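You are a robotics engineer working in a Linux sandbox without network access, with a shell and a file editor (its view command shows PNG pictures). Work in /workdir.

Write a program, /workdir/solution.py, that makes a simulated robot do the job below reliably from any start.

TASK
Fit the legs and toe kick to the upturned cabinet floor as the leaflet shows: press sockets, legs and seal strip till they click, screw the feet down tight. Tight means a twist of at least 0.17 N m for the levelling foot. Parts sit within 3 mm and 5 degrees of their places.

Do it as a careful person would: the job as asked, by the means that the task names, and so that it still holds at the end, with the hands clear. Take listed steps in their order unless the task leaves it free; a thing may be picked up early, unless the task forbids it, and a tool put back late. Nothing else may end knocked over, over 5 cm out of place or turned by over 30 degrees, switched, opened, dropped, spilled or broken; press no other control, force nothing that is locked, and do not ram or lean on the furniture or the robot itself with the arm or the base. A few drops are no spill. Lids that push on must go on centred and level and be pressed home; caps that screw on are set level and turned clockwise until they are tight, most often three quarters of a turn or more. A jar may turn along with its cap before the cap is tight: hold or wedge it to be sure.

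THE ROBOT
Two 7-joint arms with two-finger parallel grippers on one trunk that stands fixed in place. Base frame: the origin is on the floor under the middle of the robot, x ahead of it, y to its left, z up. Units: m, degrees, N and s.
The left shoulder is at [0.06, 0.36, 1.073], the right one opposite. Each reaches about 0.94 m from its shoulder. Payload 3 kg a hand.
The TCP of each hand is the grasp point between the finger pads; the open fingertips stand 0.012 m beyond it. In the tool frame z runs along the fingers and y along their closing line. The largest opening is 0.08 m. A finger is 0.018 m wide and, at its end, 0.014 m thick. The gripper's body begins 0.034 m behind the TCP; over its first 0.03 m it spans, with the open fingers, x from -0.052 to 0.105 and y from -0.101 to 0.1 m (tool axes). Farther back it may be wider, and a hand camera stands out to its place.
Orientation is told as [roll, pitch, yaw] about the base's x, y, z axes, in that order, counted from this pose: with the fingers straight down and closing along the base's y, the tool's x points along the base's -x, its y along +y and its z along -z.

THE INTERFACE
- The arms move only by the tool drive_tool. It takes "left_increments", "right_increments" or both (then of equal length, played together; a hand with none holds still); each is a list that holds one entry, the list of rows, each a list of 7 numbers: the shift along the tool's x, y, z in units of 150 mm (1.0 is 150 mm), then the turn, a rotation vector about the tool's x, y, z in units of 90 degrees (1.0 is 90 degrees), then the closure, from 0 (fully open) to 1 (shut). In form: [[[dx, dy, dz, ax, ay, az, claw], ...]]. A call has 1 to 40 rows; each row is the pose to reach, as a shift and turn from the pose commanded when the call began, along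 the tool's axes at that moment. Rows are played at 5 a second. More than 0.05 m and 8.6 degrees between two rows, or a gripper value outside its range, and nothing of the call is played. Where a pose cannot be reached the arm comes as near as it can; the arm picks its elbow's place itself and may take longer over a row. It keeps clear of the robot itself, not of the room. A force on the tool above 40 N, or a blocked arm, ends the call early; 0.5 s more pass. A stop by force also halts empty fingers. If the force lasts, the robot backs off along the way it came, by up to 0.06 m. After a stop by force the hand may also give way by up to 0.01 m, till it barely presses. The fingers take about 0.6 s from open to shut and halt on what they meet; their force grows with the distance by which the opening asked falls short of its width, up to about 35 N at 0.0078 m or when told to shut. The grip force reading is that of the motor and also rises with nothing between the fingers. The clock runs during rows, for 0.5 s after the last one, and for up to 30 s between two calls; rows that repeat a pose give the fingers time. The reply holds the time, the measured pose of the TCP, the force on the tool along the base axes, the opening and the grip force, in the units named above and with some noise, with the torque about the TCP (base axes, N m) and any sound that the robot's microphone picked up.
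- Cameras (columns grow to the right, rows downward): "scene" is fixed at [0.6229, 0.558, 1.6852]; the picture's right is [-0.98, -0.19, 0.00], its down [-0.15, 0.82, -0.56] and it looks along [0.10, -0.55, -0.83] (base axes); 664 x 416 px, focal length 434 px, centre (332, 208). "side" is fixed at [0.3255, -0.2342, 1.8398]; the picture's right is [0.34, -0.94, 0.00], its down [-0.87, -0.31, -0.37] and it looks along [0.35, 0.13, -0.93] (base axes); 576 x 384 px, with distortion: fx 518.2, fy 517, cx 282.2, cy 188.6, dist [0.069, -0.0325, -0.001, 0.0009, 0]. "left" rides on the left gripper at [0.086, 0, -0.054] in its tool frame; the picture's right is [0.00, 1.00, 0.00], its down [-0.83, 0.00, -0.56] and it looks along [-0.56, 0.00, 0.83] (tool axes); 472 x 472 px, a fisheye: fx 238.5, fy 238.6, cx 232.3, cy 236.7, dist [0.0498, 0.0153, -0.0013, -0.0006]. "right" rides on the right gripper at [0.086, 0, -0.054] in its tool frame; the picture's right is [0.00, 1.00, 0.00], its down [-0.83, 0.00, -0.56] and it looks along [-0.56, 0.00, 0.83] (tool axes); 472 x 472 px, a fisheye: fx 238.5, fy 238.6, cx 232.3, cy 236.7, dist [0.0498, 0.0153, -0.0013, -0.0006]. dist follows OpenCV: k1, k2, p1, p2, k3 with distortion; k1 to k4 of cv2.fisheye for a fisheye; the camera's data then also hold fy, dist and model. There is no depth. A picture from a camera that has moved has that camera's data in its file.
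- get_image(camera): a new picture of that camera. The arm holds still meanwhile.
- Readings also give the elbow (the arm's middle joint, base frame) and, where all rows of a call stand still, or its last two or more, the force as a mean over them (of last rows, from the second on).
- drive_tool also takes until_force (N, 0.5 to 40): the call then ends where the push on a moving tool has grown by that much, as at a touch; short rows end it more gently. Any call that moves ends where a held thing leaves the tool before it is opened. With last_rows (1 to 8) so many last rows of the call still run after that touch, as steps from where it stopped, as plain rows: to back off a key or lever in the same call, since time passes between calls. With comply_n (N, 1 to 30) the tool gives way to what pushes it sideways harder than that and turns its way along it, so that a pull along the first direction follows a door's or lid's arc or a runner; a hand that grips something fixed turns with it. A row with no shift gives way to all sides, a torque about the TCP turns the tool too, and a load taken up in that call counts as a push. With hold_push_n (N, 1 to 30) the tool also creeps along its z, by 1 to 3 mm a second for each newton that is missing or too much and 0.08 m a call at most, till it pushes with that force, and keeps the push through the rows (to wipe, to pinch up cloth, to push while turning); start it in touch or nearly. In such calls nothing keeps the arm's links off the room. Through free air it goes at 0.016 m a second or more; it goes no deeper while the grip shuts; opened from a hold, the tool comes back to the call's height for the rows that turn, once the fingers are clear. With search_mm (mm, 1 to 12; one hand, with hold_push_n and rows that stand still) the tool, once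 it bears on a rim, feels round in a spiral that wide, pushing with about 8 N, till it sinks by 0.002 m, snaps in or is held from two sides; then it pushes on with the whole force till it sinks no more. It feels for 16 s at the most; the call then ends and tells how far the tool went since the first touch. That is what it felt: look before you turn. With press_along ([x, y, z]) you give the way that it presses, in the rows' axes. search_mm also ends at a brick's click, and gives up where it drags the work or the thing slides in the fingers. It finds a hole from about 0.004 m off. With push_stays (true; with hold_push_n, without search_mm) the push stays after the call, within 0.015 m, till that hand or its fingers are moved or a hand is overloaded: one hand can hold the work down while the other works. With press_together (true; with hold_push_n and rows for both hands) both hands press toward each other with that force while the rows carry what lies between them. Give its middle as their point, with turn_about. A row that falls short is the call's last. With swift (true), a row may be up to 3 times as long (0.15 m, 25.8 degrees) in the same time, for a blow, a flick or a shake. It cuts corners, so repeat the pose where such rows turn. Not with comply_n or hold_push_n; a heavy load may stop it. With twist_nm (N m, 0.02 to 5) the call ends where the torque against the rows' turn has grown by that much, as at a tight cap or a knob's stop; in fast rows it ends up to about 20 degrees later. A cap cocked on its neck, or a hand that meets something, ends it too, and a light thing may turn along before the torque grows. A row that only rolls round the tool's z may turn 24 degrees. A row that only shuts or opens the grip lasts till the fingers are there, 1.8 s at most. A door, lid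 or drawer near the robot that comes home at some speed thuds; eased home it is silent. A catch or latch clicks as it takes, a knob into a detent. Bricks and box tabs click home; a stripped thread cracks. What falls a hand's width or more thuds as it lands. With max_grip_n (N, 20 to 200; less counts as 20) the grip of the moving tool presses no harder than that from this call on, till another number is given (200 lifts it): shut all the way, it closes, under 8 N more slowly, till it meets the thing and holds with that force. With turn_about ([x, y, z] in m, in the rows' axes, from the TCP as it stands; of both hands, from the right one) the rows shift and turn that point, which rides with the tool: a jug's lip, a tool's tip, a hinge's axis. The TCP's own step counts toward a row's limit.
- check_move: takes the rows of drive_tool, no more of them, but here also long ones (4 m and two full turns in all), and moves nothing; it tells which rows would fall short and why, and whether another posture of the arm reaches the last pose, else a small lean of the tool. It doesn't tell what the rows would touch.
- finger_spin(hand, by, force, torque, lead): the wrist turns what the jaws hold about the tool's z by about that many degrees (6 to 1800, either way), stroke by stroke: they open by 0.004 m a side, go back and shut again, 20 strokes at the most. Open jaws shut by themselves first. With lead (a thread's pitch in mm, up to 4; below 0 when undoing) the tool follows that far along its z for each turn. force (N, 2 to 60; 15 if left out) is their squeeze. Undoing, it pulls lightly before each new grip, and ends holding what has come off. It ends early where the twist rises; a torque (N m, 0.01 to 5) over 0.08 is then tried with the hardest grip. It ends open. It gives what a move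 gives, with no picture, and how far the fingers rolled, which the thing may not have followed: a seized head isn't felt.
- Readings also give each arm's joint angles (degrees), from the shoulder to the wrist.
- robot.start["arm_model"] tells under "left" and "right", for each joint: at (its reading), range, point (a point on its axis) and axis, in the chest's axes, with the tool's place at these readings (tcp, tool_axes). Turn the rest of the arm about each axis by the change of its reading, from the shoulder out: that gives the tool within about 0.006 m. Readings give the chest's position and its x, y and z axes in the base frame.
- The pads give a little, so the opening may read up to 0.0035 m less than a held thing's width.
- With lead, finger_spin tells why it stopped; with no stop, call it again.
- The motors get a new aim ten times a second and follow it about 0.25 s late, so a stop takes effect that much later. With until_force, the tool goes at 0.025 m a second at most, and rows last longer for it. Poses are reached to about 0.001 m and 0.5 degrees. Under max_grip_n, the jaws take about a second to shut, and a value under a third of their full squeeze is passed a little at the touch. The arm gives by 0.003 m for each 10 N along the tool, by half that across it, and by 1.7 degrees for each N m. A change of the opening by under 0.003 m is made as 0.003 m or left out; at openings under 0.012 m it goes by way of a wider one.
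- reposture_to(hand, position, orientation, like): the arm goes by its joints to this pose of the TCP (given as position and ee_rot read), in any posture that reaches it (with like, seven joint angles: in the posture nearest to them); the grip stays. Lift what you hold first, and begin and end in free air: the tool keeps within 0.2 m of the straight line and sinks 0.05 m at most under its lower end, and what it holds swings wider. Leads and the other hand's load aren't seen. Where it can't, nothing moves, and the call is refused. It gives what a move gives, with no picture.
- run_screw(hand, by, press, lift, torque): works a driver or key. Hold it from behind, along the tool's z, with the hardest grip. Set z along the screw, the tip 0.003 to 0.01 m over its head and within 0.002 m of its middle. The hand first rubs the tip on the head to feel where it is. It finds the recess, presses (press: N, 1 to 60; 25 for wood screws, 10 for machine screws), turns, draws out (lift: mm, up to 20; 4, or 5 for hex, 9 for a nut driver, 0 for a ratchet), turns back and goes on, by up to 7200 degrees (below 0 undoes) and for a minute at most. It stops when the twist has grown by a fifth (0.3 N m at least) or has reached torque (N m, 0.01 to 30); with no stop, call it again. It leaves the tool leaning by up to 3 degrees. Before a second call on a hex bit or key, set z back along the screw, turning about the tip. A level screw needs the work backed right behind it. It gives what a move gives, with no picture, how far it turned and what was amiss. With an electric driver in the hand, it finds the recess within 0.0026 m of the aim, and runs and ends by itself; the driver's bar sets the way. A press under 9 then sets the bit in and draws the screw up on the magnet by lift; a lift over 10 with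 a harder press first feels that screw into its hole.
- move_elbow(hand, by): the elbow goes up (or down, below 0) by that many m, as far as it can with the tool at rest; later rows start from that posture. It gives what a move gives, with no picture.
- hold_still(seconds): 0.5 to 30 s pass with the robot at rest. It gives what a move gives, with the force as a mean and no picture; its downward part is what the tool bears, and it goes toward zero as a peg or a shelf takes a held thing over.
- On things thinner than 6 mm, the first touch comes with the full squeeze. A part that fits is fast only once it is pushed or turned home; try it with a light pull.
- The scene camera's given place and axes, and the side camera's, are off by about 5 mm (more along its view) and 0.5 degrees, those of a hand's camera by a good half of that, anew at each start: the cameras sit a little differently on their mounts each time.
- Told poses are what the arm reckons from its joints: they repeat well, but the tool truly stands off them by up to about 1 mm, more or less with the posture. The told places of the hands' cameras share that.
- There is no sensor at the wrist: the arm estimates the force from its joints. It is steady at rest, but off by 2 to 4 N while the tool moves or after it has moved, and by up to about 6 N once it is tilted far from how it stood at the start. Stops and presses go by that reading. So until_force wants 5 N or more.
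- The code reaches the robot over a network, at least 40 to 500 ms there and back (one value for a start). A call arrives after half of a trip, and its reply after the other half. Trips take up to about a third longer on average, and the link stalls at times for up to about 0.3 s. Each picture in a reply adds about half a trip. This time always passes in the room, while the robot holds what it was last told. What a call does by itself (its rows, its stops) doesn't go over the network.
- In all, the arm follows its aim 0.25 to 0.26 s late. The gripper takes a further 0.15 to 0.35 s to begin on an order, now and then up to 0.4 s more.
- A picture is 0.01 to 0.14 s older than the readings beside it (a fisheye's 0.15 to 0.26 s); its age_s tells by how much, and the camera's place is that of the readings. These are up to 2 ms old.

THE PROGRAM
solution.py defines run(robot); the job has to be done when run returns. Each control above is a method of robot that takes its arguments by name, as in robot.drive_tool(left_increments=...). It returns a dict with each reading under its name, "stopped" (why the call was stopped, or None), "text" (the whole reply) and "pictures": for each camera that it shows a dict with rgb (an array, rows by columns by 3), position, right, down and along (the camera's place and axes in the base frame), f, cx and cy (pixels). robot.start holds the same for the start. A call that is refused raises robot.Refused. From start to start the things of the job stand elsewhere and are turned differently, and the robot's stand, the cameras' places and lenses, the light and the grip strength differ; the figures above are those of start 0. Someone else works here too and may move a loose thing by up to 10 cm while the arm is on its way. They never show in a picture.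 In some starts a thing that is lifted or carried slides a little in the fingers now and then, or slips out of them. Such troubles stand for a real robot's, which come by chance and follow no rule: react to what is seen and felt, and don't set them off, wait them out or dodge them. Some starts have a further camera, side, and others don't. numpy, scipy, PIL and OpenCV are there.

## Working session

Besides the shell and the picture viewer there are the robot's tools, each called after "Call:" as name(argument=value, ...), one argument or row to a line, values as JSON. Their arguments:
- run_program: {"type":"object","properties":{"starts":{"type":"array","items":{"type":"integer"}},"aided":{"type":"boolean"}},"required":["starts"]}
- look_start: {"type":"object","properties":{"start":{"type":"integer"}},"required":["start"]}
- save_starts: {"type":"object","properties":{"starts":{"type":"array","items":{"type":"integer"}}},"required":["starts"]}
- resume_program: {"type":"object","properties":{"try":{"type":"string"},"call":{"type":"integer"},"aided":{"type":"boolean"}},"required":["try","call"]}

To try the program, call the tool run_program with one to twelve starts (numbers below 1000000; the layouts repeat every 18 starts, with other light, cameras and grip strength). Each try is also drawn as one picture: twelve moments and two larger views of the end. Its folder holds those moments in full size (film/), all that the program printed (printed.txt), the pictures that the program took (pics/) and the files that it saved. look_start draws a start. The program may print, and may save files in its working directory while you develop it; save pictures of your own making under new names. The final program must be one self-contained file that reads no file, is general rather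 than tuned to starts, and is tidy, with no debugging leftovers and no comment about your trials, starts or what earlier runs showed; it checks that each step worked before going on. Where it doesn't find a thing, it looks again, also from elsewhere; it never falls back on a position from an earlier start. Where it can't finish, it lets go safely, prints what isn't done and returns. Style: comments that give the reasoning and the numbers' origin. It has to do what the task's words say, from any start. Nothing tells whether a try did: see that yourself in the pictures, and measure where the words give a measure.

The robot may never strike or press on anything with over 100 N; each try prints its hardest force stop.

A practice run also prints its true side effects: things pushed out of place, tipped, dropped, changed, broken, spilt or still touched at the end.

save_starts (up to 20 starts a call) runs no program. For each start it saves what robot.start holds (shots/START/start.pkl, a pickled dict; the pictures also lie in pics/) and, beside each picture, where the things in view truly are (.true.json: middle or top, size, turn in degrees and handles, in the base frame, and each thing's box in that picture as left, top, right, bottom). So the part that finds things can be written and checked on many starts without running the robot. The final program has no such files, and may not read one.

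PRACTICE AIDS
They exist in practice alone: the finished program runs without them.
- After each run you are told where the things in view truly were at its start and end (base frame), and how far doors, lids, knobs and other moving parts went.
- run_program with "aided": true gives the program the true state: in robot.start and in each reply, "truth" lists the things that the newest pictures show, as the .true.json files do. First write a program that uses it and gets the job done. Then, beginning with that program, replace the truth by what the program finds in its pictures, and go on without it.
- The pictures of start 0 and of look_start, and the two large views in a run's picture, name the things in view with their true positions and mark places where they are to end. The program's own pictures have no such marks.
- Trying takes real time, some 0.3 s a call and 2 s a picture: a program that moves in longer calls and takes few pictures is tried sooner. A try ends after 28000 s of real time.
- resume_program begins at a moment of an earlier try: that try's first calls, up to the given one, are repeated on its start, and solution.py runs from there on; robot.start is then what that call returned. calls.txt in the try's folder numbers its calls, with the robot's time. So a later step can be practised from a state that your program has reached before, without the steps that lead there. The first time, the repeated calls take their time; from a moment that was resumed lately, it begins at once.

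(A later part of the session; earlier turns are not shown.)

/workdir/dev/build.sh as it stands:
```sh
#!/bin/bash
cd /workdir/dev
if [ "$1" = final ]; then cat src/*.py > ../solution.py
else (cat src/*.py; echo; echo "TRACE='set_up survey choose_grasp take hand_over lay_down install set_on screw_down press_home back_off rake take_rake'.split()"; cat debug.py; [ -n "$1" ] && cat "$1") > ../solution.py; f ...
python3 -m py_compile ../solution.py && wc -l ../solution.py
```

Call:
run_program(
  starts=[200,201,202,203,204,205,206,207,208,209,210,211],
)

```text
start 200: the program ran to its end; ended at 1200 s after 676 calls; force stops 0; side effects: none; picture: runs/062_start200/film.png
truly, at the start (base frame, m): toe kick board middle [0.835, -0.404, 0.76], turned -2.0 degrees; leg socket middle [0.575, 0.106, 0.74], turned 58.0 degrees; leg socket middle [0.715, 0.319, 0.74], turned 19.0 degrees; leg socket middle [0.637, 0.349, 0.74], turned 171.0 degrees; leg socket middle [0.686, 0.203, 0.74], turned 111.0 degrees; cabinet leg middle [0.69, 0.129, 0.736], turned 2.0 degrees; cabinet leg middle [0.606, 0.26, 0.736], turned -91.0 degrees; cabinet leg middle [0.805, 0.243, 0.736], turned 19.0 degrees; cabinet leg middle [0.876, 0.356, 0.736], turned -41.0 degrees; levelling foot middle [0.611, -0.287, 0.736], turned 30.0 degrees; levelling foot middle [0.721, -0.287, 0.736], turned -70.0 degrees; levelling foot middle [0.628, -0.394, 0.736], turned -101.0 degrees; levelling foot middle [0.827, -0.31, 0.736], turned 26.0 degrees; floor seal strip middle [0.715, -0.488, 0.73], turned 3.0 degrees; cabinet floor panel middle [0.688, -0.085, 0.729], turned -90.0 degrees; door plank middle [0.655, 0.428, 0.732], turned 0.0 degrees
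truly, at the end (base frame, m): toe kick board middle [0.628, -0.086, 0.778], turned -90.0 degrees; leg socket middle [0.772, 0.009, 0.748], turned 90.0 degrees; leg socket middle [0.642, 0.009, 0.748], turned 0.0 degrees; leg socket middle [0.642, -0.181, 0.748], turned 90.0 degrees; leg socket middle [0.772, -0.181, 0.748], turned 90.0 degrees; cabinet leg middle [0.642, 0.009, 0.783], turned 75.0 degrees; cabinet leg middle [0.772, 0.009, 0.783], turned 31.0 degrees; cabinet leg middle [0.772, -0.181, 0.783], turned 60.0 degrees; cabinet leg middle [0.642, -0.181, 0.783], turned 60.0 degrees; levelling foot middle [0.772, -0.181, 0.824], turned 135.0 degrees; levelling foot middle [0.642, 0.009, 0.824], turned 49.0 degrees; levelling foot middle [0.772, 0.009, 0.824], turned 64.0 degrees; levelling foot middle [0.642, -0.181, 0.824], turned 146.0 degrees; floor seal strip middle [0.603, -0.086, 0.819], turned 90.0 degrees; door plank middle [0.655, 0.578, 0.732], turned 0.0 degrees; door plank middle [0.655, 0.503, 0.732], turned 0.0 degrees
All parts are fitted.

start 201: the program ran to its end; ended at 1579 s after 725 calls; force stops 0; side effects: none; picture: runs/062_start201/film.png
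truly, at the start (base frame, m): toe kick board middle [0.684, -0.389, 0.76], turned -176.0 degrees; leg socket middle [0.731, 0.275, 0.74], turned 33.0 degrees; leg socket middle [0.693, 0.123, 0.74], turned 85.0 degrees; leg socket middle [0.771, 0.124, 0.74], turned 23.0 degrees; leg socket middle [0.687, 0.357, 0.74], turned 13.0 degrees; cabinet leg middle [0.598, 0.17, 0.736], turned 71.0 degrees; cabinet leg middle [0.931, 0.374, 0.736], turned 160.0 degrees; cabinet leg middle [0.845, 0.251, 0.736], turned -104.0 degrees; cabinet leg middle [0.582, 0.3, 0.736], turned -14.0 degrees; levelling foot middle [0.58, -0.274, 0.736], turned 147.0 degrees; levelling foot middle [0.677, -0.289, 0.736], turned -92.0 degrees; levelling foot middle [0.768, -0.291, 0.736], turned -77.0 degrees; levelling foot middle [0.896, -0.35, 0.736], turned -98.0 degrees; floor seal strip middle [0.761, -0.484, 0.73], turned -4.0 degrees; cabinet floor panel middle [0.688, -0.085, 0.729], turned -90.0 degrees; door plank middle [0.655, 0.428, 0.732], turned 0.0 degrees
truly, at the end (base frame, m): toe kick board middle [0.629, -0.086, 0.778], turned -90.0 degrees; leg socket middle [0.772, 0.009, 0.748], turned 90.0 degrees; leg socket middle [0.772, -0.181, 0.748], turned 0.0 degrees; leg socket middle [0.642, -0.181, 0.748], turned 0.0 degrees; leg socket middle [0.642, 0.009, 0.748], turned 0.0 degrees; cabinet leg middle [0.772, 0.009, 0.783], turned -60.0 degrees; cabinet leg middle [0.642, -0.181, 0.783], turned 89.0 degrees; cabinet leg middle [0.642, 0.009, 0.783], turned 59.0 degrees; cabinet leg middle [0.772, -0.181, 0.783], turned 59.0 degrees; levelling foot middle [0.642, 0.009, 0.824], turned -138.0 degrees; levelling foot middle [0.772, -0.181, 0.824], turned -2.0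 degrees; levelling foot middle [0.772, 0.009, 0.824], turned 58.0 degrees; levelling foot middle [0.642, -0.181, 0.824], turned 67.0 degrees; floor seal strip middle [0.604, -0.086, 0.818], turned 90.0 degrees; door plank middle [0.655, 0.578, 0.732], turned 0.0 degrees; door plank middle [0.655, 0.503, 0.732], turned 0.0 degrees
Trouble: the socket is not where it was.
All parts are fitted.

start 202: the program ran to its end; ended at 1892 s after 879 calls; force stops 0; side effects: none; picture: runs/062_start202/film.png
truly, at the start (base frame, m): toe kick board middle [0.694, -0.404, 0.76], turned 178.0 degrees; leg socket middle [0.689, 0.338, 0.74], turned 41.0 degrees; leg socket middle [0.57, 0.112, 0.74], turned 34.0 degrees; leg socket middle [0.579, 0.207, 0.74], turned 27.0 degrees; leg socket middle [0.572, 0.306, 0.74], turned 163.0 degrees; cabinet leg middle [0.731, 0.132, 0.736], turned -48.0 degrees; cabinet leg middle [0.873, 0.308, 0.736], turned 26.0 degrees; cabinet leg middle [0.755, 0.226, 0.736], turned -128.0 degrees; cabinet leg middle [0.654, 0.209, 0.736], turned -79.0 degrees; levelling foot middle [0.579, -0.321, 0.736], turned 86.0 degrees; levelling foot middle [0.678, -0.322, 0.736], turned -97.0 degrees; levelling foot middle [0.765, -0.311, 0.736], turned -94.0 degrees; levelling foot middle [0.94, -0.311, 0.736], turned -102.0 degrees; floor seal strip middle [0.665, -0.491, 0.73], turned 8.0 degrees; cabinet floor panel middle [0.688, -0.085, 0.729], turned -90.0 degrees; cabinet leg leaflet middle [0.934, -0.025, 0.853], turned -90.0 degrees
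truly, at the end (base frame, m): toe kick board middle [0.629, -0.087, 0.778], turned -90.0 degrees; leg socket middle [0.642, 0.009, 0.748], turned 0.0 degrees; leg socket middle [0.772, -0.181, 0.748], turned 0.0 degrees; leg socket middle [0.642, -0.181, 0.748], turned -90.0 degrees; leg socket middle [0.772, 0.009, 0.748], turned 180.0 degrees; cabinet leg middle [0.642, 0.009, 0.783], turned 75.0 degrees; cabinet leg middle [0.642, -0.181, 0.783], turned 75.0 degrees; cabinet leg middle [0.772, -0.181, 0.783], turned 60.0 degrees; cabinet leg middle [0.772, 0.009, 0.783], turned 31.0 degrees; levelling foot middle [0.642, 0.009, 0.824], turned -139.0 degrees; levelling foot middle [0.772, 0.009, 0.824], turned 69.0 degrees; levelling foot middle [0.772, -0.181, 0.824], turned 27.0 degrees; levelling foot middle [0.642, -0.181, 0.824], turned -176.0 degrees; floor seal strip middle [0.604, -0.087, 0.819], turned 90.0 degrees; door plank middle [0.655, 0.578, 0.732], turned 0.0 degrees; door plank middle [0.655, 0.503, 0.732], turned 0.0 degrees
Trouble: the socket is not where it was.
Trouble: the socket slipped out of the right hand.
Trouble: the right hand met something on its way to the foot.
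All parts are fitted.

start 203: the program ran to its end; ended at 1889 s after 791 calls; force stops 0; side effects: none; picture: runs/062_start203/film.png
truly, at the start (base frame, m): toe kick board middle [0.79, -0.484, 0.76], turned 180.0 degrees; leg socket middle [0.741, 0.1, 0.74], turned 60.0 degrees; leg socket middle [0.674, 0.196, 0.74], turned -105.0 degrees; leg socket middle [0.688, 0.299, 0.74], turned -173.0 degrees; leg socket middle [0.91, 0.328, 0.74], turned 113.0 degrees; cabinet leg middle [0.616, 0.061, 0.736], turned -171.0 degrees; cabinet leg middle [0.58, 0.201, 0.736], turned -133.0 degrees; cabinet leg middle [0.774, 0.206, 0.736], turned 171.0 degrees; cabinet leg middle [0.837, 0.081, 0.736], turned 97.0 degrees; levelling foot middle [0.721, -0.399, 0.736], turned -67.0 degrees; levelling foot middle [0.735, -0.323, 0.736], turned -87.0 degrees; levelling foot middle [0.803, -0.37, 0.736], turned -2.0 degrees; levelling foot middle [0.902, -0.366, 0.736], turned -21.0 degrees; floor seal strip middle [0.747, -0.548, 0.73], turned -1.0 degrees; door plank middle [0.705, 0.378, 0.732], turned 0.0 degrees; door plank middle [0.705, 0.453, 0.732], turned 0.0 degrees
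truly, at the end (base frame, m): toe kick board middle [0.68, -0.137, 0.778], turned -90.0 degrees; leg socket middle [0.823, -0.041, 0.748], turned 0.0 degrees; leg socket middle [0.824, -0.231, 0.748], turned -90.0 degrees; leg socket middle [0.693, -0.041, 0.748], turned -180.0 degrees; leg socket middle [0.694, -0.231, 0.748], turned 0.0 degrees; cabinet leg middle [0.693, -0.041, 0.783], turned 76.0 degrees; cabinet leg middle [0.823, -0.041, 0.783], turned 31.0 degrees; cabinet leg middle [0.824, -0.231, 0.783], turned 61.0 degrees; cabinet leg middle [0.694, -0.231, 0.783], turned 57.0 degrees; levelling foot middle [0.823, -0.041, 0.824], turned -52.0 degrees; levelling foot middle [0.693, -0.041, 0.824], turned 3.0 degrees; levelling foot middle [0.824, -0.231, 0.824], turned 148.0 degrees; levelling foot middle [0.694, -0.231, 0.824], turned 114.0 degrees; floor seal strip middle [0.655, -0.137, 0.819], turned 90.0 degrees; door plank middle [0.705, 0.528, 0.732], turned 0.0 degrees; door plank middle [0.705, 0.453, 0.732], turned 0.0 degrees
Trouble: the socket is not where it was.
Trouble: there is less room round the leg than it seemed.
All parts are fitted.

start 204: the program ran to its end; ended at 1429 s after 700 calls; force stops 0; side effects: none; picture: runs/062_start204/film.png
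truly, at the start (base frame, m): toe kick board middle [0.816, -0.4, 0.76], turned -176.0 degrees; leg socket middle [0.726, 0.339, 0.74], turned -105.0 degrees; leg socket middle [0.56, 0.312, 0.74], turned -2.0 degrees; leg socket middle [0.809, 0.323, 0.74], turned 104.0 degrees; leg socket middle [0.78, 0.206, 0.74], turned -167.0 degrees; cabinet leg middle [0.705, 0.252, 0.736], turned -76.0 degrees; cabinet leg middle [0.749, 0.105, 0.736], turned -24.0 degrees; cabinet leg middle [0.918, 0.258, 0.736], turned -51.0 degrees; cabinet leg middle [0.628, 0.107, 0.736], turned 12.0 degrees; levelling foot middle [0.579, -0.347, 0.736], turned 168.0 degrees; levelling foot middle [0.659, -0.312, 0.736], turned -97.0 degrees; levelling foot middle [0.755, -0.278, 0.736], turned -103.0 degrees; levelling foot middle [0.865, -0.29, 0.736], turned -106.0 degrees; floor seal strip middle [0.663, -0.472, 0.73], turned 179.0 degrees; cabinet floor panel middle [0.688, -0.085, 0.729], turned -90.0 degrees; door plank middle [0.655, 0.428, 0.732], turned 0.0 degrees
truly, at the end (base frame, m): toe kick board middle [0.63, -0.085, 0.778], turned -90.0 degrees; leg socket middle [0.642, -0.181, 0.748], turned 0.0 degrees; leg socket middle [0.773, 0.009, 0.748], turned 0.0 degrees; leg socket middle [0.772, -0.181, 0.748], turned 90.0 degrees; leg socket middle [0.643, 0.009, 0.748], turned 180.0 degrees; cabinet leg middle [0.773, 0.009, 0.783], turned 30.0 degrees; cabinet leg middle [0.772, -0.181, 0.783], turned 61.0 degrees; cabinet leg middle [0.642, -0.181, 0.783], turned 44.0 degrees; cabinet leg middle [0.643, 0.009, 0.783], turned -75.0 degrees; levelling foot middle [0.773, 0.009, 0.824], turned -27.0 degrees; levelling foot middle [0.643, 0.009, 0.824], turned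 23.0 degrees; levelling foot middle [0.772, -0.181, 0.824], turned 17.0 degrees; levelling foot middle [0.642, -0.181, 0.824], turned 29.0 degrees; floor seal strip middle [0.605, -0.085, 0.818], turned -90.0 degrees; door plank middle [0.655, 0.578, 0.732], turned 0.0 degrees; door plank middle [0.655, 0.503, 0.732], turned 0.0 degrees
Trouble: the toe kick slipped out of the right hand.
All parts are fitted.

start 205: the program ran to its end; ended at 1492 s after 748 calls; force stops 0; side effects: none; picture: runs/062_start205/film.png
truly, at the start (base frame, m): toe kick board middle [0.72, -0.403, 0.76], turned 1.0 degrees; leg socket middle [0.608, 0.094, 0.74], turned 176.0 degrees; leg socket middle [0.862, 0.374, 0.74], turned -59.0 degrees; leg socket middle [0.721, 0.099, 0.74], turned -88.0 degrees; leg socket middle [0.651, 0.319, 0.74], turned 153.0 degrees; cabinet leg middle [0.755, 0.205, 0.736], turned -135.0 degrees; cabinet leg middle [0.658, 0.185, 0.736], turned -17.0 degrees; cabinet leg middle [0.727, 0.321, 0.736], turned 83.0 degrees; cabinet leg middle [0.559, 0.224, 0.736], turned -3.0 degrees; levelling foot middle [0.537, -0.309, 0.736], turned 40.0 degrees; levelling foot middle [0.663, -0.292, 0.736], turned -3.0 degrees; levelling foot middle [0.731, -0.271, 0.736], turned 178.0 degrees; levelling foot middle [0.911, -0.276, 0.736], turned -113.0 degrees; floor seal strip middle [0.66, -0.476, 0.73], turned -176.0 degrees; cabinet floor panel middle [0.688, -0.085, 0.729], turned -90.0 degrees; door plank middle [0.655, 0.428, 0.732], turned 0.0 degrees
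truly, at the end (base frame, m): toe kick board middle [0.629, -0.087, 0.778], turned -90.0 degrees; leg socket middle [0.772, -0.181, 0.748], turned 90.0 degrees; leg socket middle [0.642, -0.181, 0.748], turned -90.0 degrees; leg socket middle [0.772, 0.009, 0.748], turned 0.0 degrees; leg socket middle [0.642, 0.009, 0.748], turned 90.0 degrees; cabinet leg middle [0.642, 0.009, 0.783], turned 75.0 degrees; cabinet leg middle [0.772, -0.181, 0.783], turned 60.0 degrees; cabinet leg middle [0.642, -0.181, 0.783], turned 58.0 degrees; cabinet leg middle [0.772, 0.009, 0.783], turned -30.0 degrees; levelling foot middle [0.772, 0.009, 0.824], turned -155.0 degrees; levelling foot middle [0.772, -0.181, 0.824], turned -168.0 degrees; levelling foot middle [0.642, 0.009, 0.824], turned -77.0 degrees; levelling foot middle [0.642, -0.181, 0.824], turned -5.0 degrees; floor seal strip middle [0.603, -0.087, 0.819], turned -90.0 degrees; door plank middle [0.655, 0.578, 0.732], turned 0.0 degrees; door plank middle [0.655, 0.503, 0.732], turned 0.0 degrees
Trouble: the leg slipped out of the left hand.
Trouble: the right hand did not get hold of the toe kick.
All parts are fitted.

start 206: the program ran to its end; ended at 1390 s after 722 calls; force stops 0; side effects: none; picture: runs/062_start206/film.png
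truly, at the start (base frame, m): toe kick board middle [0.68, -0.393, 0.76], turned -178.0 degrees; leg socket middle [0.816, 0.348, 0.74], turned -81.0 degrees; leg socket middle [0.701, 0.274, 0.74], turned -105.0 degrees; leg socket middle [0.55, 0.223, 0.74], turned 177.0 degrees; leg socket middle [0.785, 0.196, 0.74], turned -160.0 degrees; cabinet leg middle [0.93, 0.313, 0.736], turned -72.0 degrees; cabinet leg middle [0.59, 0.335, 0.736], turned 153.0 degrees; cabinet leg middle [0.567, 0.161, 0.736], turned 143.0 degrees; cabinet leg middle [0.672, 0.167, 0.736], turned -98.0 degrees; levelling foot middle [0.577, -0.301, 0.736], turned 92.0 degrees; levelling foot middle [0.671, -0.309, 0.736], turned -104.0 degrees; levelling foot middle [0.76, -0.301, 0.736], turned -112.0 degrees; levelling foot middle [0.862, -0.305, 0.736], turned 176.0 degrees; floor seal strip middle [0.699, -0.484, 0.73], turned 7.0 degrees; cabinet floor panel middle [0.688, -0.085, 0.729], turned -90.0 degrees; door plank middle [0.655, 0.428, 0.732], turned 0.0 degrees
truly, at the end (base frame, m): toe kick board middle [0.629, -0.086, 0.778], turned -90.0 degrees; leg socket middle [0.642, -0.18, 0.748], turned -90.0 degrees; leg socket middle [0.772, 0.009, 0.748], turned -90.0 degrees; leg socket middle [0.772, -0.181, 0.748], turned 90.0 degrees; leg socket middle [0.642, 0.01, 0.748], turned 180.0 degrees; cabinet leg middle [0.642, -0.18, 0.783], turned -86.0 degrees; cabinet leg middle [0.642, 0.01, 0.783], turned 165.0 degrees; cabinet leg middle [0.772, 0.009, 0.783], turned -31.0 degrees; cabinet leg middle [0.772, -0.181, 0.783], turned 66.0 degrees; levelling foot middle [0.772, -0.181, 0.824], turned -148.0 degrees; levelling foot middle [0.642, 0.01, 0.824],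 turned 16.0 degrees; levelling foot middle [0.772, 0.009, 0.824], turned 53.0 degrees; levelling foot middle [0.642, -0.18, 0.824], turned -18.0 degrees; floor seal strip middle [0.604, -0.086, 0.819], turned 90.0 degrees; door plank middle [0.655, 0.578, 0.732], turned 0.0 degrees; door plank middle [0.655, 0.503, 0.732], turned 0.0 degrees
Trouble: the leg slipped out of the left hand.
All parts are fitted.

start 207: the program ran to its end; ended at 1297 s after 713 calls; force stops 0; side effects: none; picture: runs/062_start207/film.png
truly, at the start (base frame, m): toe kick board middle [0.695, -0.393, 0.76], turned -178.0 degrees; leg socket middle [0.568, 0.125, 0.74], turned 178.0 degrees; leg socket middle [0.606, 0.356, 0.74], turned -10.0 degrees; leg socket middle [0.805, 0.375, 0.74], turned 102.0 degrees; leg socket middle [0.786, 0.249, 0.74], turned -164.0 degrees; cabinet leg middle [0.784, 0.143, 0.736], turned -46.0 degrees; cabinet leg middle [0.579, 0.253, 0.736], turned -100.0 degrees; cabinet leg middle [0.659, 0.111, 0.736], turned -130.0 degrees; cabinet leg middle [0.68, 0.222, 0.736], turned -83.0 degrees; levelling foot middle [0.56, -0.284, 0.736], turned -70.0 degrees; levelling foot middle [0.647, -0.278, 0.736], turned 50.0 degrees; levelling foot middle [0.744, -0.301, 0.736], turned -114.0 degrees; levelling foot middle [0.885, -0.345, 0.736], turned -39.0 degrees; floor seal strip middle [0.707, -0.47, 0.73], turned 1.0 degrees; cabinet floor panel middle [0.688, -0.085, 0.729], turned -90.0 degrees; door plank middle [0.655, 0.428, 0.732], turned 0.0 degrees
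truly, at the end (base frame, m): toe kick board middle [0.629, -0.086, 0.778], turned -90.0 degrees; leg socket middle [0.772, 0.009, 0.748], turned -180.0 degrees; leg socket middle [0.642, -0.181, 0.748], turned -90.0 degrees; leg socket middle [0.642, 0.009, 0.748], turned 90.0 degrees; leg socket middle [0.772, -0.181, 0.748], turned 180.0 degrees; cabinet leg middle [0.772, 0.009, 0.783], turned 30.0 degrees; cabinet leg middle [0.642, 0.009, 0.783], turned 75.0 degrees; cabinet leg middle [0.642, -0.181, 0.783], turned 61.0 degrees; cabinet leg middle [0.772, -0.181, 0.783], turned 60.0 degrees; levelling foot middle [0.772, -0.181, 0.824], turned 35.0 degrees; levelling foot middle [0.642, 0.009, 0.824], turned 176.0 degrees; levelling foot middle [0.772, 0.009, 0.824], turned 51.0 degrees; levelling foot middle [0.642, -0.181, 0.824], turned 111.0 degrees; floor seal strip middle [0.604, -0.086, 0.819], turned 90.0 degrees; door plank middle [0.655, 0.578, 0.732], turned 0.0 degrees; door plank middle [0.655, 0.503, 0.732], turned 0.0 degrees
Trouble: the foot is not where it was.
All parts are fitted.

start 208: the program ran to its end; ended at 1575 s after 728 calls; force stops 0; side effects: none; picture: runs/062_start208/film.png
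truly, at the start (base frame, m): toe kick board middle [0.682, -0.395, 0.76], turned 178.0 degrees; leg socket middle [0.684, 0.332, 0.74], turned 15.0 degrees; leg socket middle [0.758, 0.195, 0.74], turned -103.0 degrees; leg socket middle [0.615, 0.221, 0.74], turned 15.0 degrees; leg socket middle [0.583, 0.129, 0.74], turned 42.0 degrees; cabinet leg middle [0.578, 0.346, 0.736], turned 132.0 degrees; cabinet leg middle [0.55, 0.22, 0.736], turned 103.0 degrees; cabinet leg middle [0.823, 0.305, 0.736], turned 132.0 degrees; cabinet leg middle [0.934, 0.234, 0.736], turned -3.0 degrees; levelling foot middle [0.586, -0.291, 0.736], turned 50.0 degrees; levelling foot middle [0.681, -0.268, 0.736], turned -90.0 degrees; levelling foot middle [0.778, -0.28, 0.736], turned -80.0 degrees; levelling foot middle [0.913, -0.36, 0.736], turned 57.0 degrees; floor seal strip middle [0.772, -0.478, 0.73], turned -4.0 degrees; cabinet floor panel middle [0.688, -0.085, 0.729], turned -90.0 degrees
truly, at the end (base frame, m): toe kick board middle [0.629, -0.086, 0.778], turned -90.0 degrees; leg socket middle [0.643, -0.181, 0.748], turned 90.0 degrees; leg socket middle [0.643, 0.009, 0.748], turned -90.0 degrees; leg socket middle [0.773, -0.181, 0.748], turned 0.0 degrees; leg socket middle [0.773, 0.009, 0.748], turned 90.0 degrees; cabinet leg middle [0.773, -0.181, 0.783], turned 165.0 degrees; cabinet leg middle [0.773, 0.009, 0.783], turned -60.0 degrees; cabinet leg middle [0.643, 0.009, 0.783], turned -85.0 degrees; cabinet leg middle [0.643, -0.181, 0.783], turned -11.0 degrees; levelling foot middle [0.773, -0.181, 0.824], turned 170.0 degrees; levelling foot middle [0.643, 0.009, 0.824], turned 0.0 degrees; levelling foot middle [0.773, 0.009, 0.824], turned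 -50.0 degrees; levelling foot middle [0.643, -0.181, 0.824], turned -152.0 degrees; floor seal strip middle [0.604, -0.086, 0.818], turned 90.0 degrees; door plank middle [0.655, 0.578, 0.732], turned 0.0 degrees; door plank middle [0.655, 0.503, 0.732], turned 0.0 degrees
Trouble: the robot refused: row 1 steps farther than a row can; nothing moved.
All parts are fitted.

start 209: the program ran to its end; ended at 1589 s after 720 calls; force stops 0; side effects: none; picture: runs/062_start209/film.png
truly, at the start (base frame, m): toe kick board middle [0.695, -0.375, 0.76], turned -178.0 degrees; leg socket middle [0.673, 0.2, 0.74], turned 136.0 degrees; leg socket middle [0.606, 0.108, 0.74], turned 35.0 degrees; leg socket middle [0.735, 0.355, 0.74], turned 120.0 degrees; leg socket middle [0.779, 0.198, 0.74], turned 171.0 degrees; cabinet leg middle [0.771, 0.115, 0.736], turned 149.0 degrees; cabinet leg middle [0.786, 0.284, 0.736], turned 112.0 degrees; cabinet leg middle [0.612, 0.288, 0.736], turned -41.0 degrees; cabinet leg middle [0.93, 0.254, 0.736], turned -77.0 degrees; levelling foot middle [0.579, -0.279, 0.736], turned -4.0 degrees; levelling foot middle [0.658, -0.262, 0.736], turned -91.0 degrees; levelling foot middle [0.737, -0.265, 0.736], turned 84.0 degrees; levelling foot middle [0.917, -0.318, 0.736], turned 7.0 degrees; floor seal strip middle [0.745, -0.463, 0.73], turned 10.0 degrees; door plank middle [0.655, 0.428, 0.732], turned 0.0 degrees; cabinet floor panel middle [0.688, -0.085, 0.729], turned -90.0 degrees
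truly, at the end (base frame, m): toe kick board middle [0.629, -0.086, 0.778], turned -90.0 degrees; leg socket middle [0.772, 0.01, 0.748], turned -180.0 degrees; leg socket middle [0.772, -0.18, 0.748], turned 0.0 degrees; leg socket middle [0.642, -0.18, 0.748], turned -179.0 degrees; leg socket middle [0.642, 0.01, 0.748], turned -180.0 degrees; cabinet leg middle [0.772, -0.18, 0.783], turned 60.0 degrees; cabinet leg middle [0.642, 0.01, 0.783], turned -179.0 degrees; cabinet leg middle [0.772, 0.01, 0.783], turned 30.0 degrees; cabinet leg middle [0.642, -0.18, 0.783], turned 49.0 degrees; levelling foot middle [0.772, -0.18, 0.824], turned 102.0 degrees; levelling foot middle [0.642, 0.01, 0.824], turned -2.0 degrees; levelling foot middle [0.772, 0.01, 0.824], turned 174.0 degrees; levelling foot middle [0.642, -0.18, 0.824], turned -83.0 degrees; floor seal strip middle [0.604, -0.086, 0.819], turned 90.0 degrees; door plank middle [0.655, 0.578, 0.732], turned 0.0 degrees; door plank middle [0.655, 0.503, 0.732], turned 0.0 degrees
All parts are fitted.

start 210: the program ran to its end; ended at 1347 s after 711 calls; force stops 0; side effects: none; picture: runs/062_start210/film.png
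truly, at the start (base frame, m): toe kick board middle [0.681, -0.391, 0.76], turned 179.0 degrees; leg socket middle [0.647, 0.094, 0.74], turned 95.0 degrees; leg socket middle [0.701, 0.345, 0.74], turned -172.0 degrees; leg socket middle [0.904, 0.231, 0.74], turned 75.0 degrees; leg socket middle [0.583, 0.184, 0.74], turned -41.0 degrees; cabinet leg middle [0.719, 0.145, 0.736], turned 76.0 degrees; cabinet leg middle [0.74, 0.225, 0.736], turned -14.0 degrees; cabinet leg middle [0.817, 0.258, 0.736], turned -62.0 degrees; cabinet leg middle [0.832, 0.378, 0.736], turned -45.0 degrees; levelling foot middle [0.586, -0.295, 0.736], turned 32.0 degrees; levelling foot middle [0.667, -0.289, 0.736], turned -86.0 degrees; levelling foot middle [0.913, -0.345, 0.736], turned 98.0 degrees; levelling foot middle [0.773, -0.274, 0.736], turned 98.0 degrees; floor seal strip middle [0.686, -0.467, 0.73], turned -6.0 degrees; cabinet floor panel middle [0.688, -0.085, 0.729], turned -90.0 degrees; cabinet leg leaflet middle [0.935, -0.045, 0.853], turned -91.0 degrees
truly, at the end (base frame, m): toe kick board middle [0.629, -0.086, 0.778], turned -90.0 degrees; leg socket middle [0.772, -0.181, 0.748], turned 90.0 degrees; leg socket middle [0.642, 0.009, 0.748], turned 180.0 degrees; leg socket middle [0.642, -0.181, 0.748], turned 90.0 degrees; leg socket middle [0.772, 0.009, 0.748], turned 0.0 degrees; cabinet leg middle [0.642, 0.009, 0.783], turned 75.0 degrees; cabinet leg middle [0.642, -0.181, 0.783], turned 60.0 degrees; cabinet leg middle [0.772, -0.181, 0.783], turned 60.0 degrees; cabinet leg middle [0.772, 0.009, 0.783], turned 45.0 degrees; levelling foot middle [0.772, 0.009, 0.824], turned -162.0 degrees; levelling foot middle [0.642, 0.009, 0.824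], turned 19.0 degrees; levelling foot middle [0.642, -0.181, 0.824], turned -143.0 degrees; levelling foot middle [0.772, -0.181, 0.824], turned -157.0 degrees; floor seal strip middle [0.604, -0.086, 0.819], turned 90.0 degrees; door plank middle [0.655, 0.578, 0.732], turned 0.0 degrees; door plank middle [0.655, 0.503, 0.732], turned 0.0 degrees
All parts are fitted.

start 211: the program ran to its end; ended at 1371 s after 733 calls; force stops 0; side effects: none; picture: runs/062_start211/film.png
truly, at the start (base frame, m): toe kick board middle [0.693, -0.401, 0.76], turned -175.0 degrees; leg socket middle [0.758, 0.143, 0.74], turned -165.0 degrees; leg socket middle [0.586, 0.119, 0.74], turned 83.0 degrees; leg socket middle [0.707, 0.345, 0.74], turned 164.0 degrees; leg socket middle [0.566, 0.216, 0.74], turned 173.0 degrees; cabinet leg middle [0.665, 0.109, 0.736], turned 104.0 degrees; cabinet leg middle [0.67, 0.242, 0.736], turned 50.0 degrees; cabinet leg middle [0.792, 0.31, 0.736], turned 64.0 degrees; cabinet leg middle [0.935, 0.294, 0.736], turned 67.0 degrees; levelling foot middle [0.595, -0.29, 0.736], turned -98.0 degrees; levelling foot middle [0.673, -0.299, 0.736], turned -85.0 degrees; levelling foot middle [0.756, -0.292, 0.736], turned -67.0 degrees; levelling foot middle [0.884, -0.381, 0.736], turned -136.0 degrees; floor seal strip middle [0.704, -0.489, 0.73], turned -174.0 degrees; door plank middle [0.655, 0.428, 0.732], turned 0.0 degrees; cabinet floor panel middle [0.688, -0.085, 0.729], turned -90.0 degrees
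truly, at the end (base frame, m): toe kick board middle [0.629, -0.087, 0.778], turned -90.0 degrees; leg socket middle [0.642, 0.009, 0.748], turned 180.0 degrees; leg socket middle [0.772, -0.181, 0.748], turned 0.0 degrees; leg socket middle [0.642, -0.181, 0.748], turned 180.0 degrees; leg socket middle [0.772, 0.009, 0.748], turned -180.0 degrees; cabinet leg middle [0.642, 0.009, 0.783], turned -27.0 degrees; cabinet leg middle [0.772, 0.009, 0.783], turned 45.0 degrees; cabinet leg middle [0.772, -0.181, 0.783], turned 60.0 degrees; cabinet leg middle [0.642, -0.181, 0.783], turned 97.0 degrees; levelling foot middle [0.772, -0.181, 0.824], turned 21.0 degrees; levelling foot middle [0.642, 0.009, 0.824], turned -6.0 degrees; levelling foot middle [0.772, 0.009, 0.824], turned 98.0 degrees; levelling foot middle [0.642, -0.181, 0.824], turned 44.0 degrees; floor seal strip middle [0.603, -0.087, 0.818], turned -90.0 degrees; door plank middle [0.655, 0.578, 0.732], turned 0.0 degrees; door plank middle [0.655, 0.503, 0.732], turned 0.0 degrees
Trouble: the leg is not where it was.
All parts are fitted.
```

View /workdir/runs/062_start208/film.png

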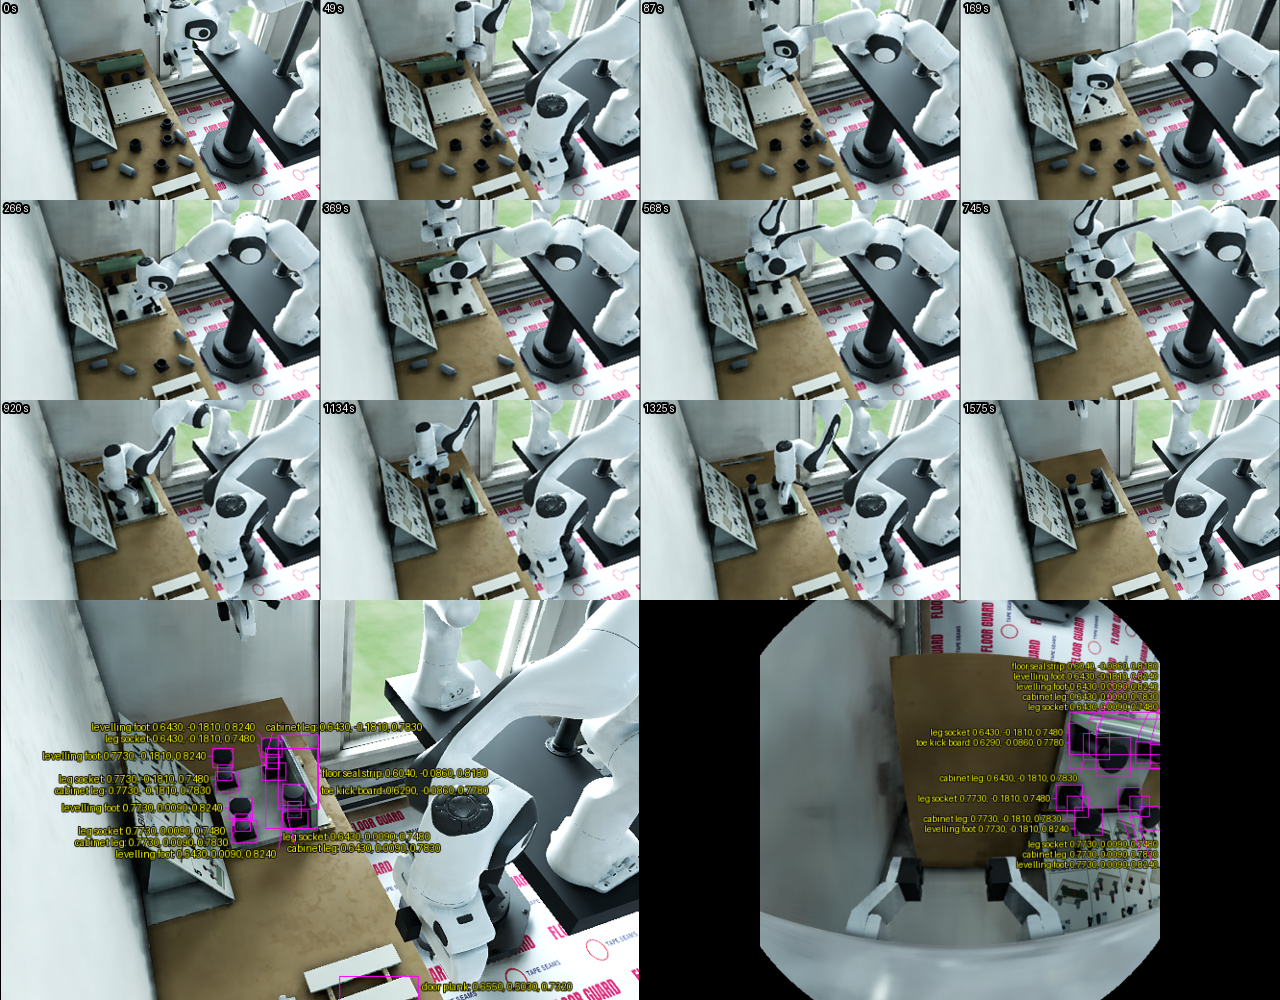

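```bash
cd /workdir/runs/062_start208; ls; grep -n -i "refus" calls.txt | cut -c1-250 | head; sed -n 1,4p calls.txt | cut -c1-250; wc -l calls.txt
```

```text
calls.txt
film
film.png
pics
printed.txt
solution.py
1 1.9 s drive_tool
2 4.2 s drive_tool
3 6.3 s drive_tool
4 6.6 s get_image
727 calls.txt
```

```bash
cd /workdir/dev; ./build.sh
```

```text
2421 ../solution.py
```

Call:
run_program(
  starts=[208],
  aided=true,
)

```text
start 208: the program ran to its end; ended at 1582 s after 741 calls; force stops 0; side effects: none; picture: runs/063_start208/film.png
truly, at the start (base frame, m): toe kick board middle [0.682, -0.395, 0.76], turned 178.0 degrees; leg socket middle [0.684, 0.332, 0.74], turned 15.0 degrees; leg socket middle [0.758, 0.195, 0.74], turned -103.0 degrees; leg socket middle [0.615, 0.221, 0.74], turned 15.0 degrees; leg socket middle [0.583, 0.129, 0.74], turned 42.0 degrees; cabinet leg middle [0.578, 0.346, 0.736], turned 132.0 degrees; cabinet leg middle [0.55, 0.22, 0.736], turned 103.0 degrees; cabinet leg middle [0.823, 0.305, 0.736], turned 132.0 degrees; cabinet leg middle [0.934, 0.234, 0.736], turned -3.0 degrees; levelling foot middle [0.586, -0.291, 0.736], turned 50.0 degrees; levelling foot middle [0.681, -0.268, 0.736], turned -90.0 degrees; levelling foot middle [0.778, -0.28, 0.736], turned -80.0 degrees; levelling foot middle [0.913, -0.36, 0.736], turned 57.0 degrees; floor seal strip middle [0.772, -0.478, 0.73], turned -4.0 degrees; cabinet floor panel middle [0.688, -0.085, 0.729], turned -90.0 degrees
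truly, at the end (base frame, m): toe kick board middle [0.63, -0.085, 0.778], turned -90.0 degrees; leg socket middle [0.644, -0.18, 0.748], turned -90.0 degrees; leg socket middle [0.644, 0.01, 0.748], turned -90.0 degrees; leg socket middle [0.774, -0.18, 0.748], turned 0.0 degrees; leg socket middle [0.774, 0.01, 0.748], turned 90.0 degrees; cabinet leg middle [0.774, -0.18, 0.783], turned 165.0 degrees; cabinet leg middle [0.774, 0.01, 0.783], turned -61.0 degrees; cabinet leg middle [0.644, 0.01, 0.783], turned -86.0 degrees; cabinet leg middle [0.644, -0.18, 0.783], turned 89.0 degrees; levelling foot middle [0.774, -0.18, 0.824], turned 170.0 degrees; levelling foot middle [0.644, 0.01, 0.824], turned 0.0 degrees; levelling foot middle [0.774, 0.01, 0.824], turned 85.0 degrees; levelling foot middle [0.644, -0.18, 0.824], turned -152.0 degrees; floor seal strip middle [0.605, -0.085, 0.818], turned 90.0 degrees; door plank middle [0.655, 0.578, 0.732], turned 0.0 degrees; door plank middle [0.655, 0.503, 0.732], turned 0.0 degrees
All parts are fitted.
```

```bash
cd /workdir/dev; ./build.sh final; n=$(grep "PRINT Trouble: the robot refused" ../runs/063_start208/log.txt | head -1 | cut -c2-5); echo "call $n"; [ -n "$n" ] && W=230 ./C 063_start208 $((n-14)) $((n+14)) | sed "s/ T \[[^]]*\]//" | grep -v 'choose_grasp list\|choose_grasp None' | head -60
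```

```text
2301 ../solution.py
call 
```

```bash
cd /workdir/runs/062_start208; awk '{if($1!=p+1) print "gap", p, $0; if ($2==t) print "same", $0; p=$1; t=$2}' calls.txt | head -20; tail -2 calls.txt; tail -2 ../062_start209/calls.txt; cat printed.txt; ls pics | head -5; awk '{d=$2-t; if(d>20) print $0, d; t=$2}' calls.txt | head -30
```

```text
726 1573.6 s drive_tool
727 1575.1 s drive_tool
719 1587.4 s drive_tool
720 1589.0 s drive_tool
Trouble: the robot refused: row 1 steps farther than a row can; nothing moved.
All parts are fitted.
000_left.json
000_left.png
000_right.json
000_right.png
000_scene.json
73 150.9 s drive_tool 32.6
299 634.2 s drive_tool 32
```

```bash
cd /workdir/dev; W=200 ./C 063_start208 0 9999 | grep "> take\|> lay_down\|> hand_over\|PRINT" | cut -c1-170 | head -40; awk '{d=$2-t; if(d>20) print $0, d; t=$2}' ../runs/063_start208/calls.txt | head -30
```

```text
[ 72 119.6] > take Grasp(left socket@[583.8 130.6 740.4] g0 [583.74 130.91 754.14] lean [-4.88 -1.07] yaw -77.6 cost 19)
[ 91 186.4] > take Grasp(right socket@[615.3 220.7 740.4] g0 [615.09 220.49 754.14] lean [ 3.53 -3.54] yaw 44.9 cost 27)
[ 114 231.7] > take Grasp(left socket@[758.1 195.1 740.4] g0 [758.06 195.14 754.15] lean [0. 0.] yaw -87.3 cost 1)
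[ 136 273.9] > take Grasp(left socket@[683.4 331.5 740.4] g0 [683.19 331.27 754.14] lean [ 4.33 -2.5 ] yaw 60.0 cost 23)
[ 158 317.4] > take Grasp(right leg90@[549.6 219.9 736.5] g1 [554.32 199.43 740.25] lean [0. 0.] yaw 102.9 cost 21)
[ 173 353.1] > hand_over right [ 688.07 -162.52 854.72] lean [50. 0.] yaw 90.0 Grasp(left leg40@[ 688.1 -146.1 868.4] g0 [ 688.07 -135.56 880. ] lean [-50. -0.] yaw -90.0
[ 202 409.2] > take Grasp(left leg90@[577.1 347. 736.5] g1 [592.61 329.81 739.57] lean [25.96 23.48] yaw -47.9 cost 85)
[ 211 427.9] > hand_over left [692.86 -4.55 861.45] lean [-61.82 0. ] yaw 71.9 Grasp(right leg65@[687.5 -26.2 868.4] g0 [684.46 -39.98 875.16] lean [61.82 0. ] yaw 10.3 c
[ 245 493.2] > take Grasp(left leg90@[822.4 305.5 736.5] g0 [814.51 314.51 740.25] lean [0. 0.] yaw -48.7 cost 0)
[ 256 515.0] > lay_down left 2
[ 262 531.9] > take Grasp(right leg90@[656.6 164.4 736.5] g1 [656.59 143.38 740.25] lean [0. 0.] yaw 90.0 cost 22)
[ 275 558.0] > hand_over right [ 687.26 -164. 856.2 ] lean [45. 0.] yaw 90.0 Grasp(left leg45@[ 687.3 -146.5 868.4] g0 [ 687.26 -135.36 879.54] lean [-45. 0.] yaw -90.0 c
[ 303 613.6] > take Grasp(left leg90@[933.2 233.9 736.5] g1 AWKWARD [892.28 236.94 741.59] lean [ -7.88 -47.05] yaw 179.6 cost 32)
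[ 313 650.7] > lay_down left 3
[ 321 673.4] > take Grasp(left leg90@[656.6 164.4 736.5] g1 [638.4 153.88 740.25] lean [0. 0.] yaw 30.0 cost 12)
[ 331 695.9] > hand_over left [687.44 -8.58 856.2 ] lean [-45. 0.] yaw -90.0 Grasp(right leg45@[687.4 -26.1 868.4] g0 [687.44 -37.22 879.54] lean [45. -0.] yaw 90.0 cost 
[ 365 759.3] > take Grasp(right toe kick@[ 681.7 -394.6 760.4] g0 [ 682.52 -369.85 787.15] lean [0. 0.] yaw -1.9 cost 1)
[ 385 801.6] > take Grasp(right foot@[ 777. -281.2 736.4] g0 [ 776.97 -281.18 750.15] lean [0. 0.] yaw 45.0 cost 19)
[ 477 1002.3] > take Grasp(right foot@[ 586. -292.1 736.4] g0 [ 586. -292.09 750.15] lean [0. 0.] yaw 45.0 cost 9)
[ 560 1181.9] > take Grasp(right foot@[ 681. -268.9 736.4] g0 [ 680.98 -268.94 750.15] lean [0. 0.] yaw 90.0 cost 10)
[ 638 1353.0] > take Grasp(right foot@[ 911.6 -359.5 736.4] g0 [ 910.02 -359.54 749.8 ] lean [ 0. -25.] yaw 0.0 cost 79)
[ 715 1528.9] > take Grasp(right seal strip@[ 773.8 -478.7 730.9] g0 [ 727.85 -475.95 734.4 ] lean [0. 0.] yaw -3.4 cost 12)
[ 741 1582.2] PRINT All parts are fitted.
73 152.7 s drive_tool 32.7
304 635.8 s drive_tool 22.2
```

```bash
cd /workdir/dev; cmp ../solution.py solution_062.py && echo same
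```

```text
same
```

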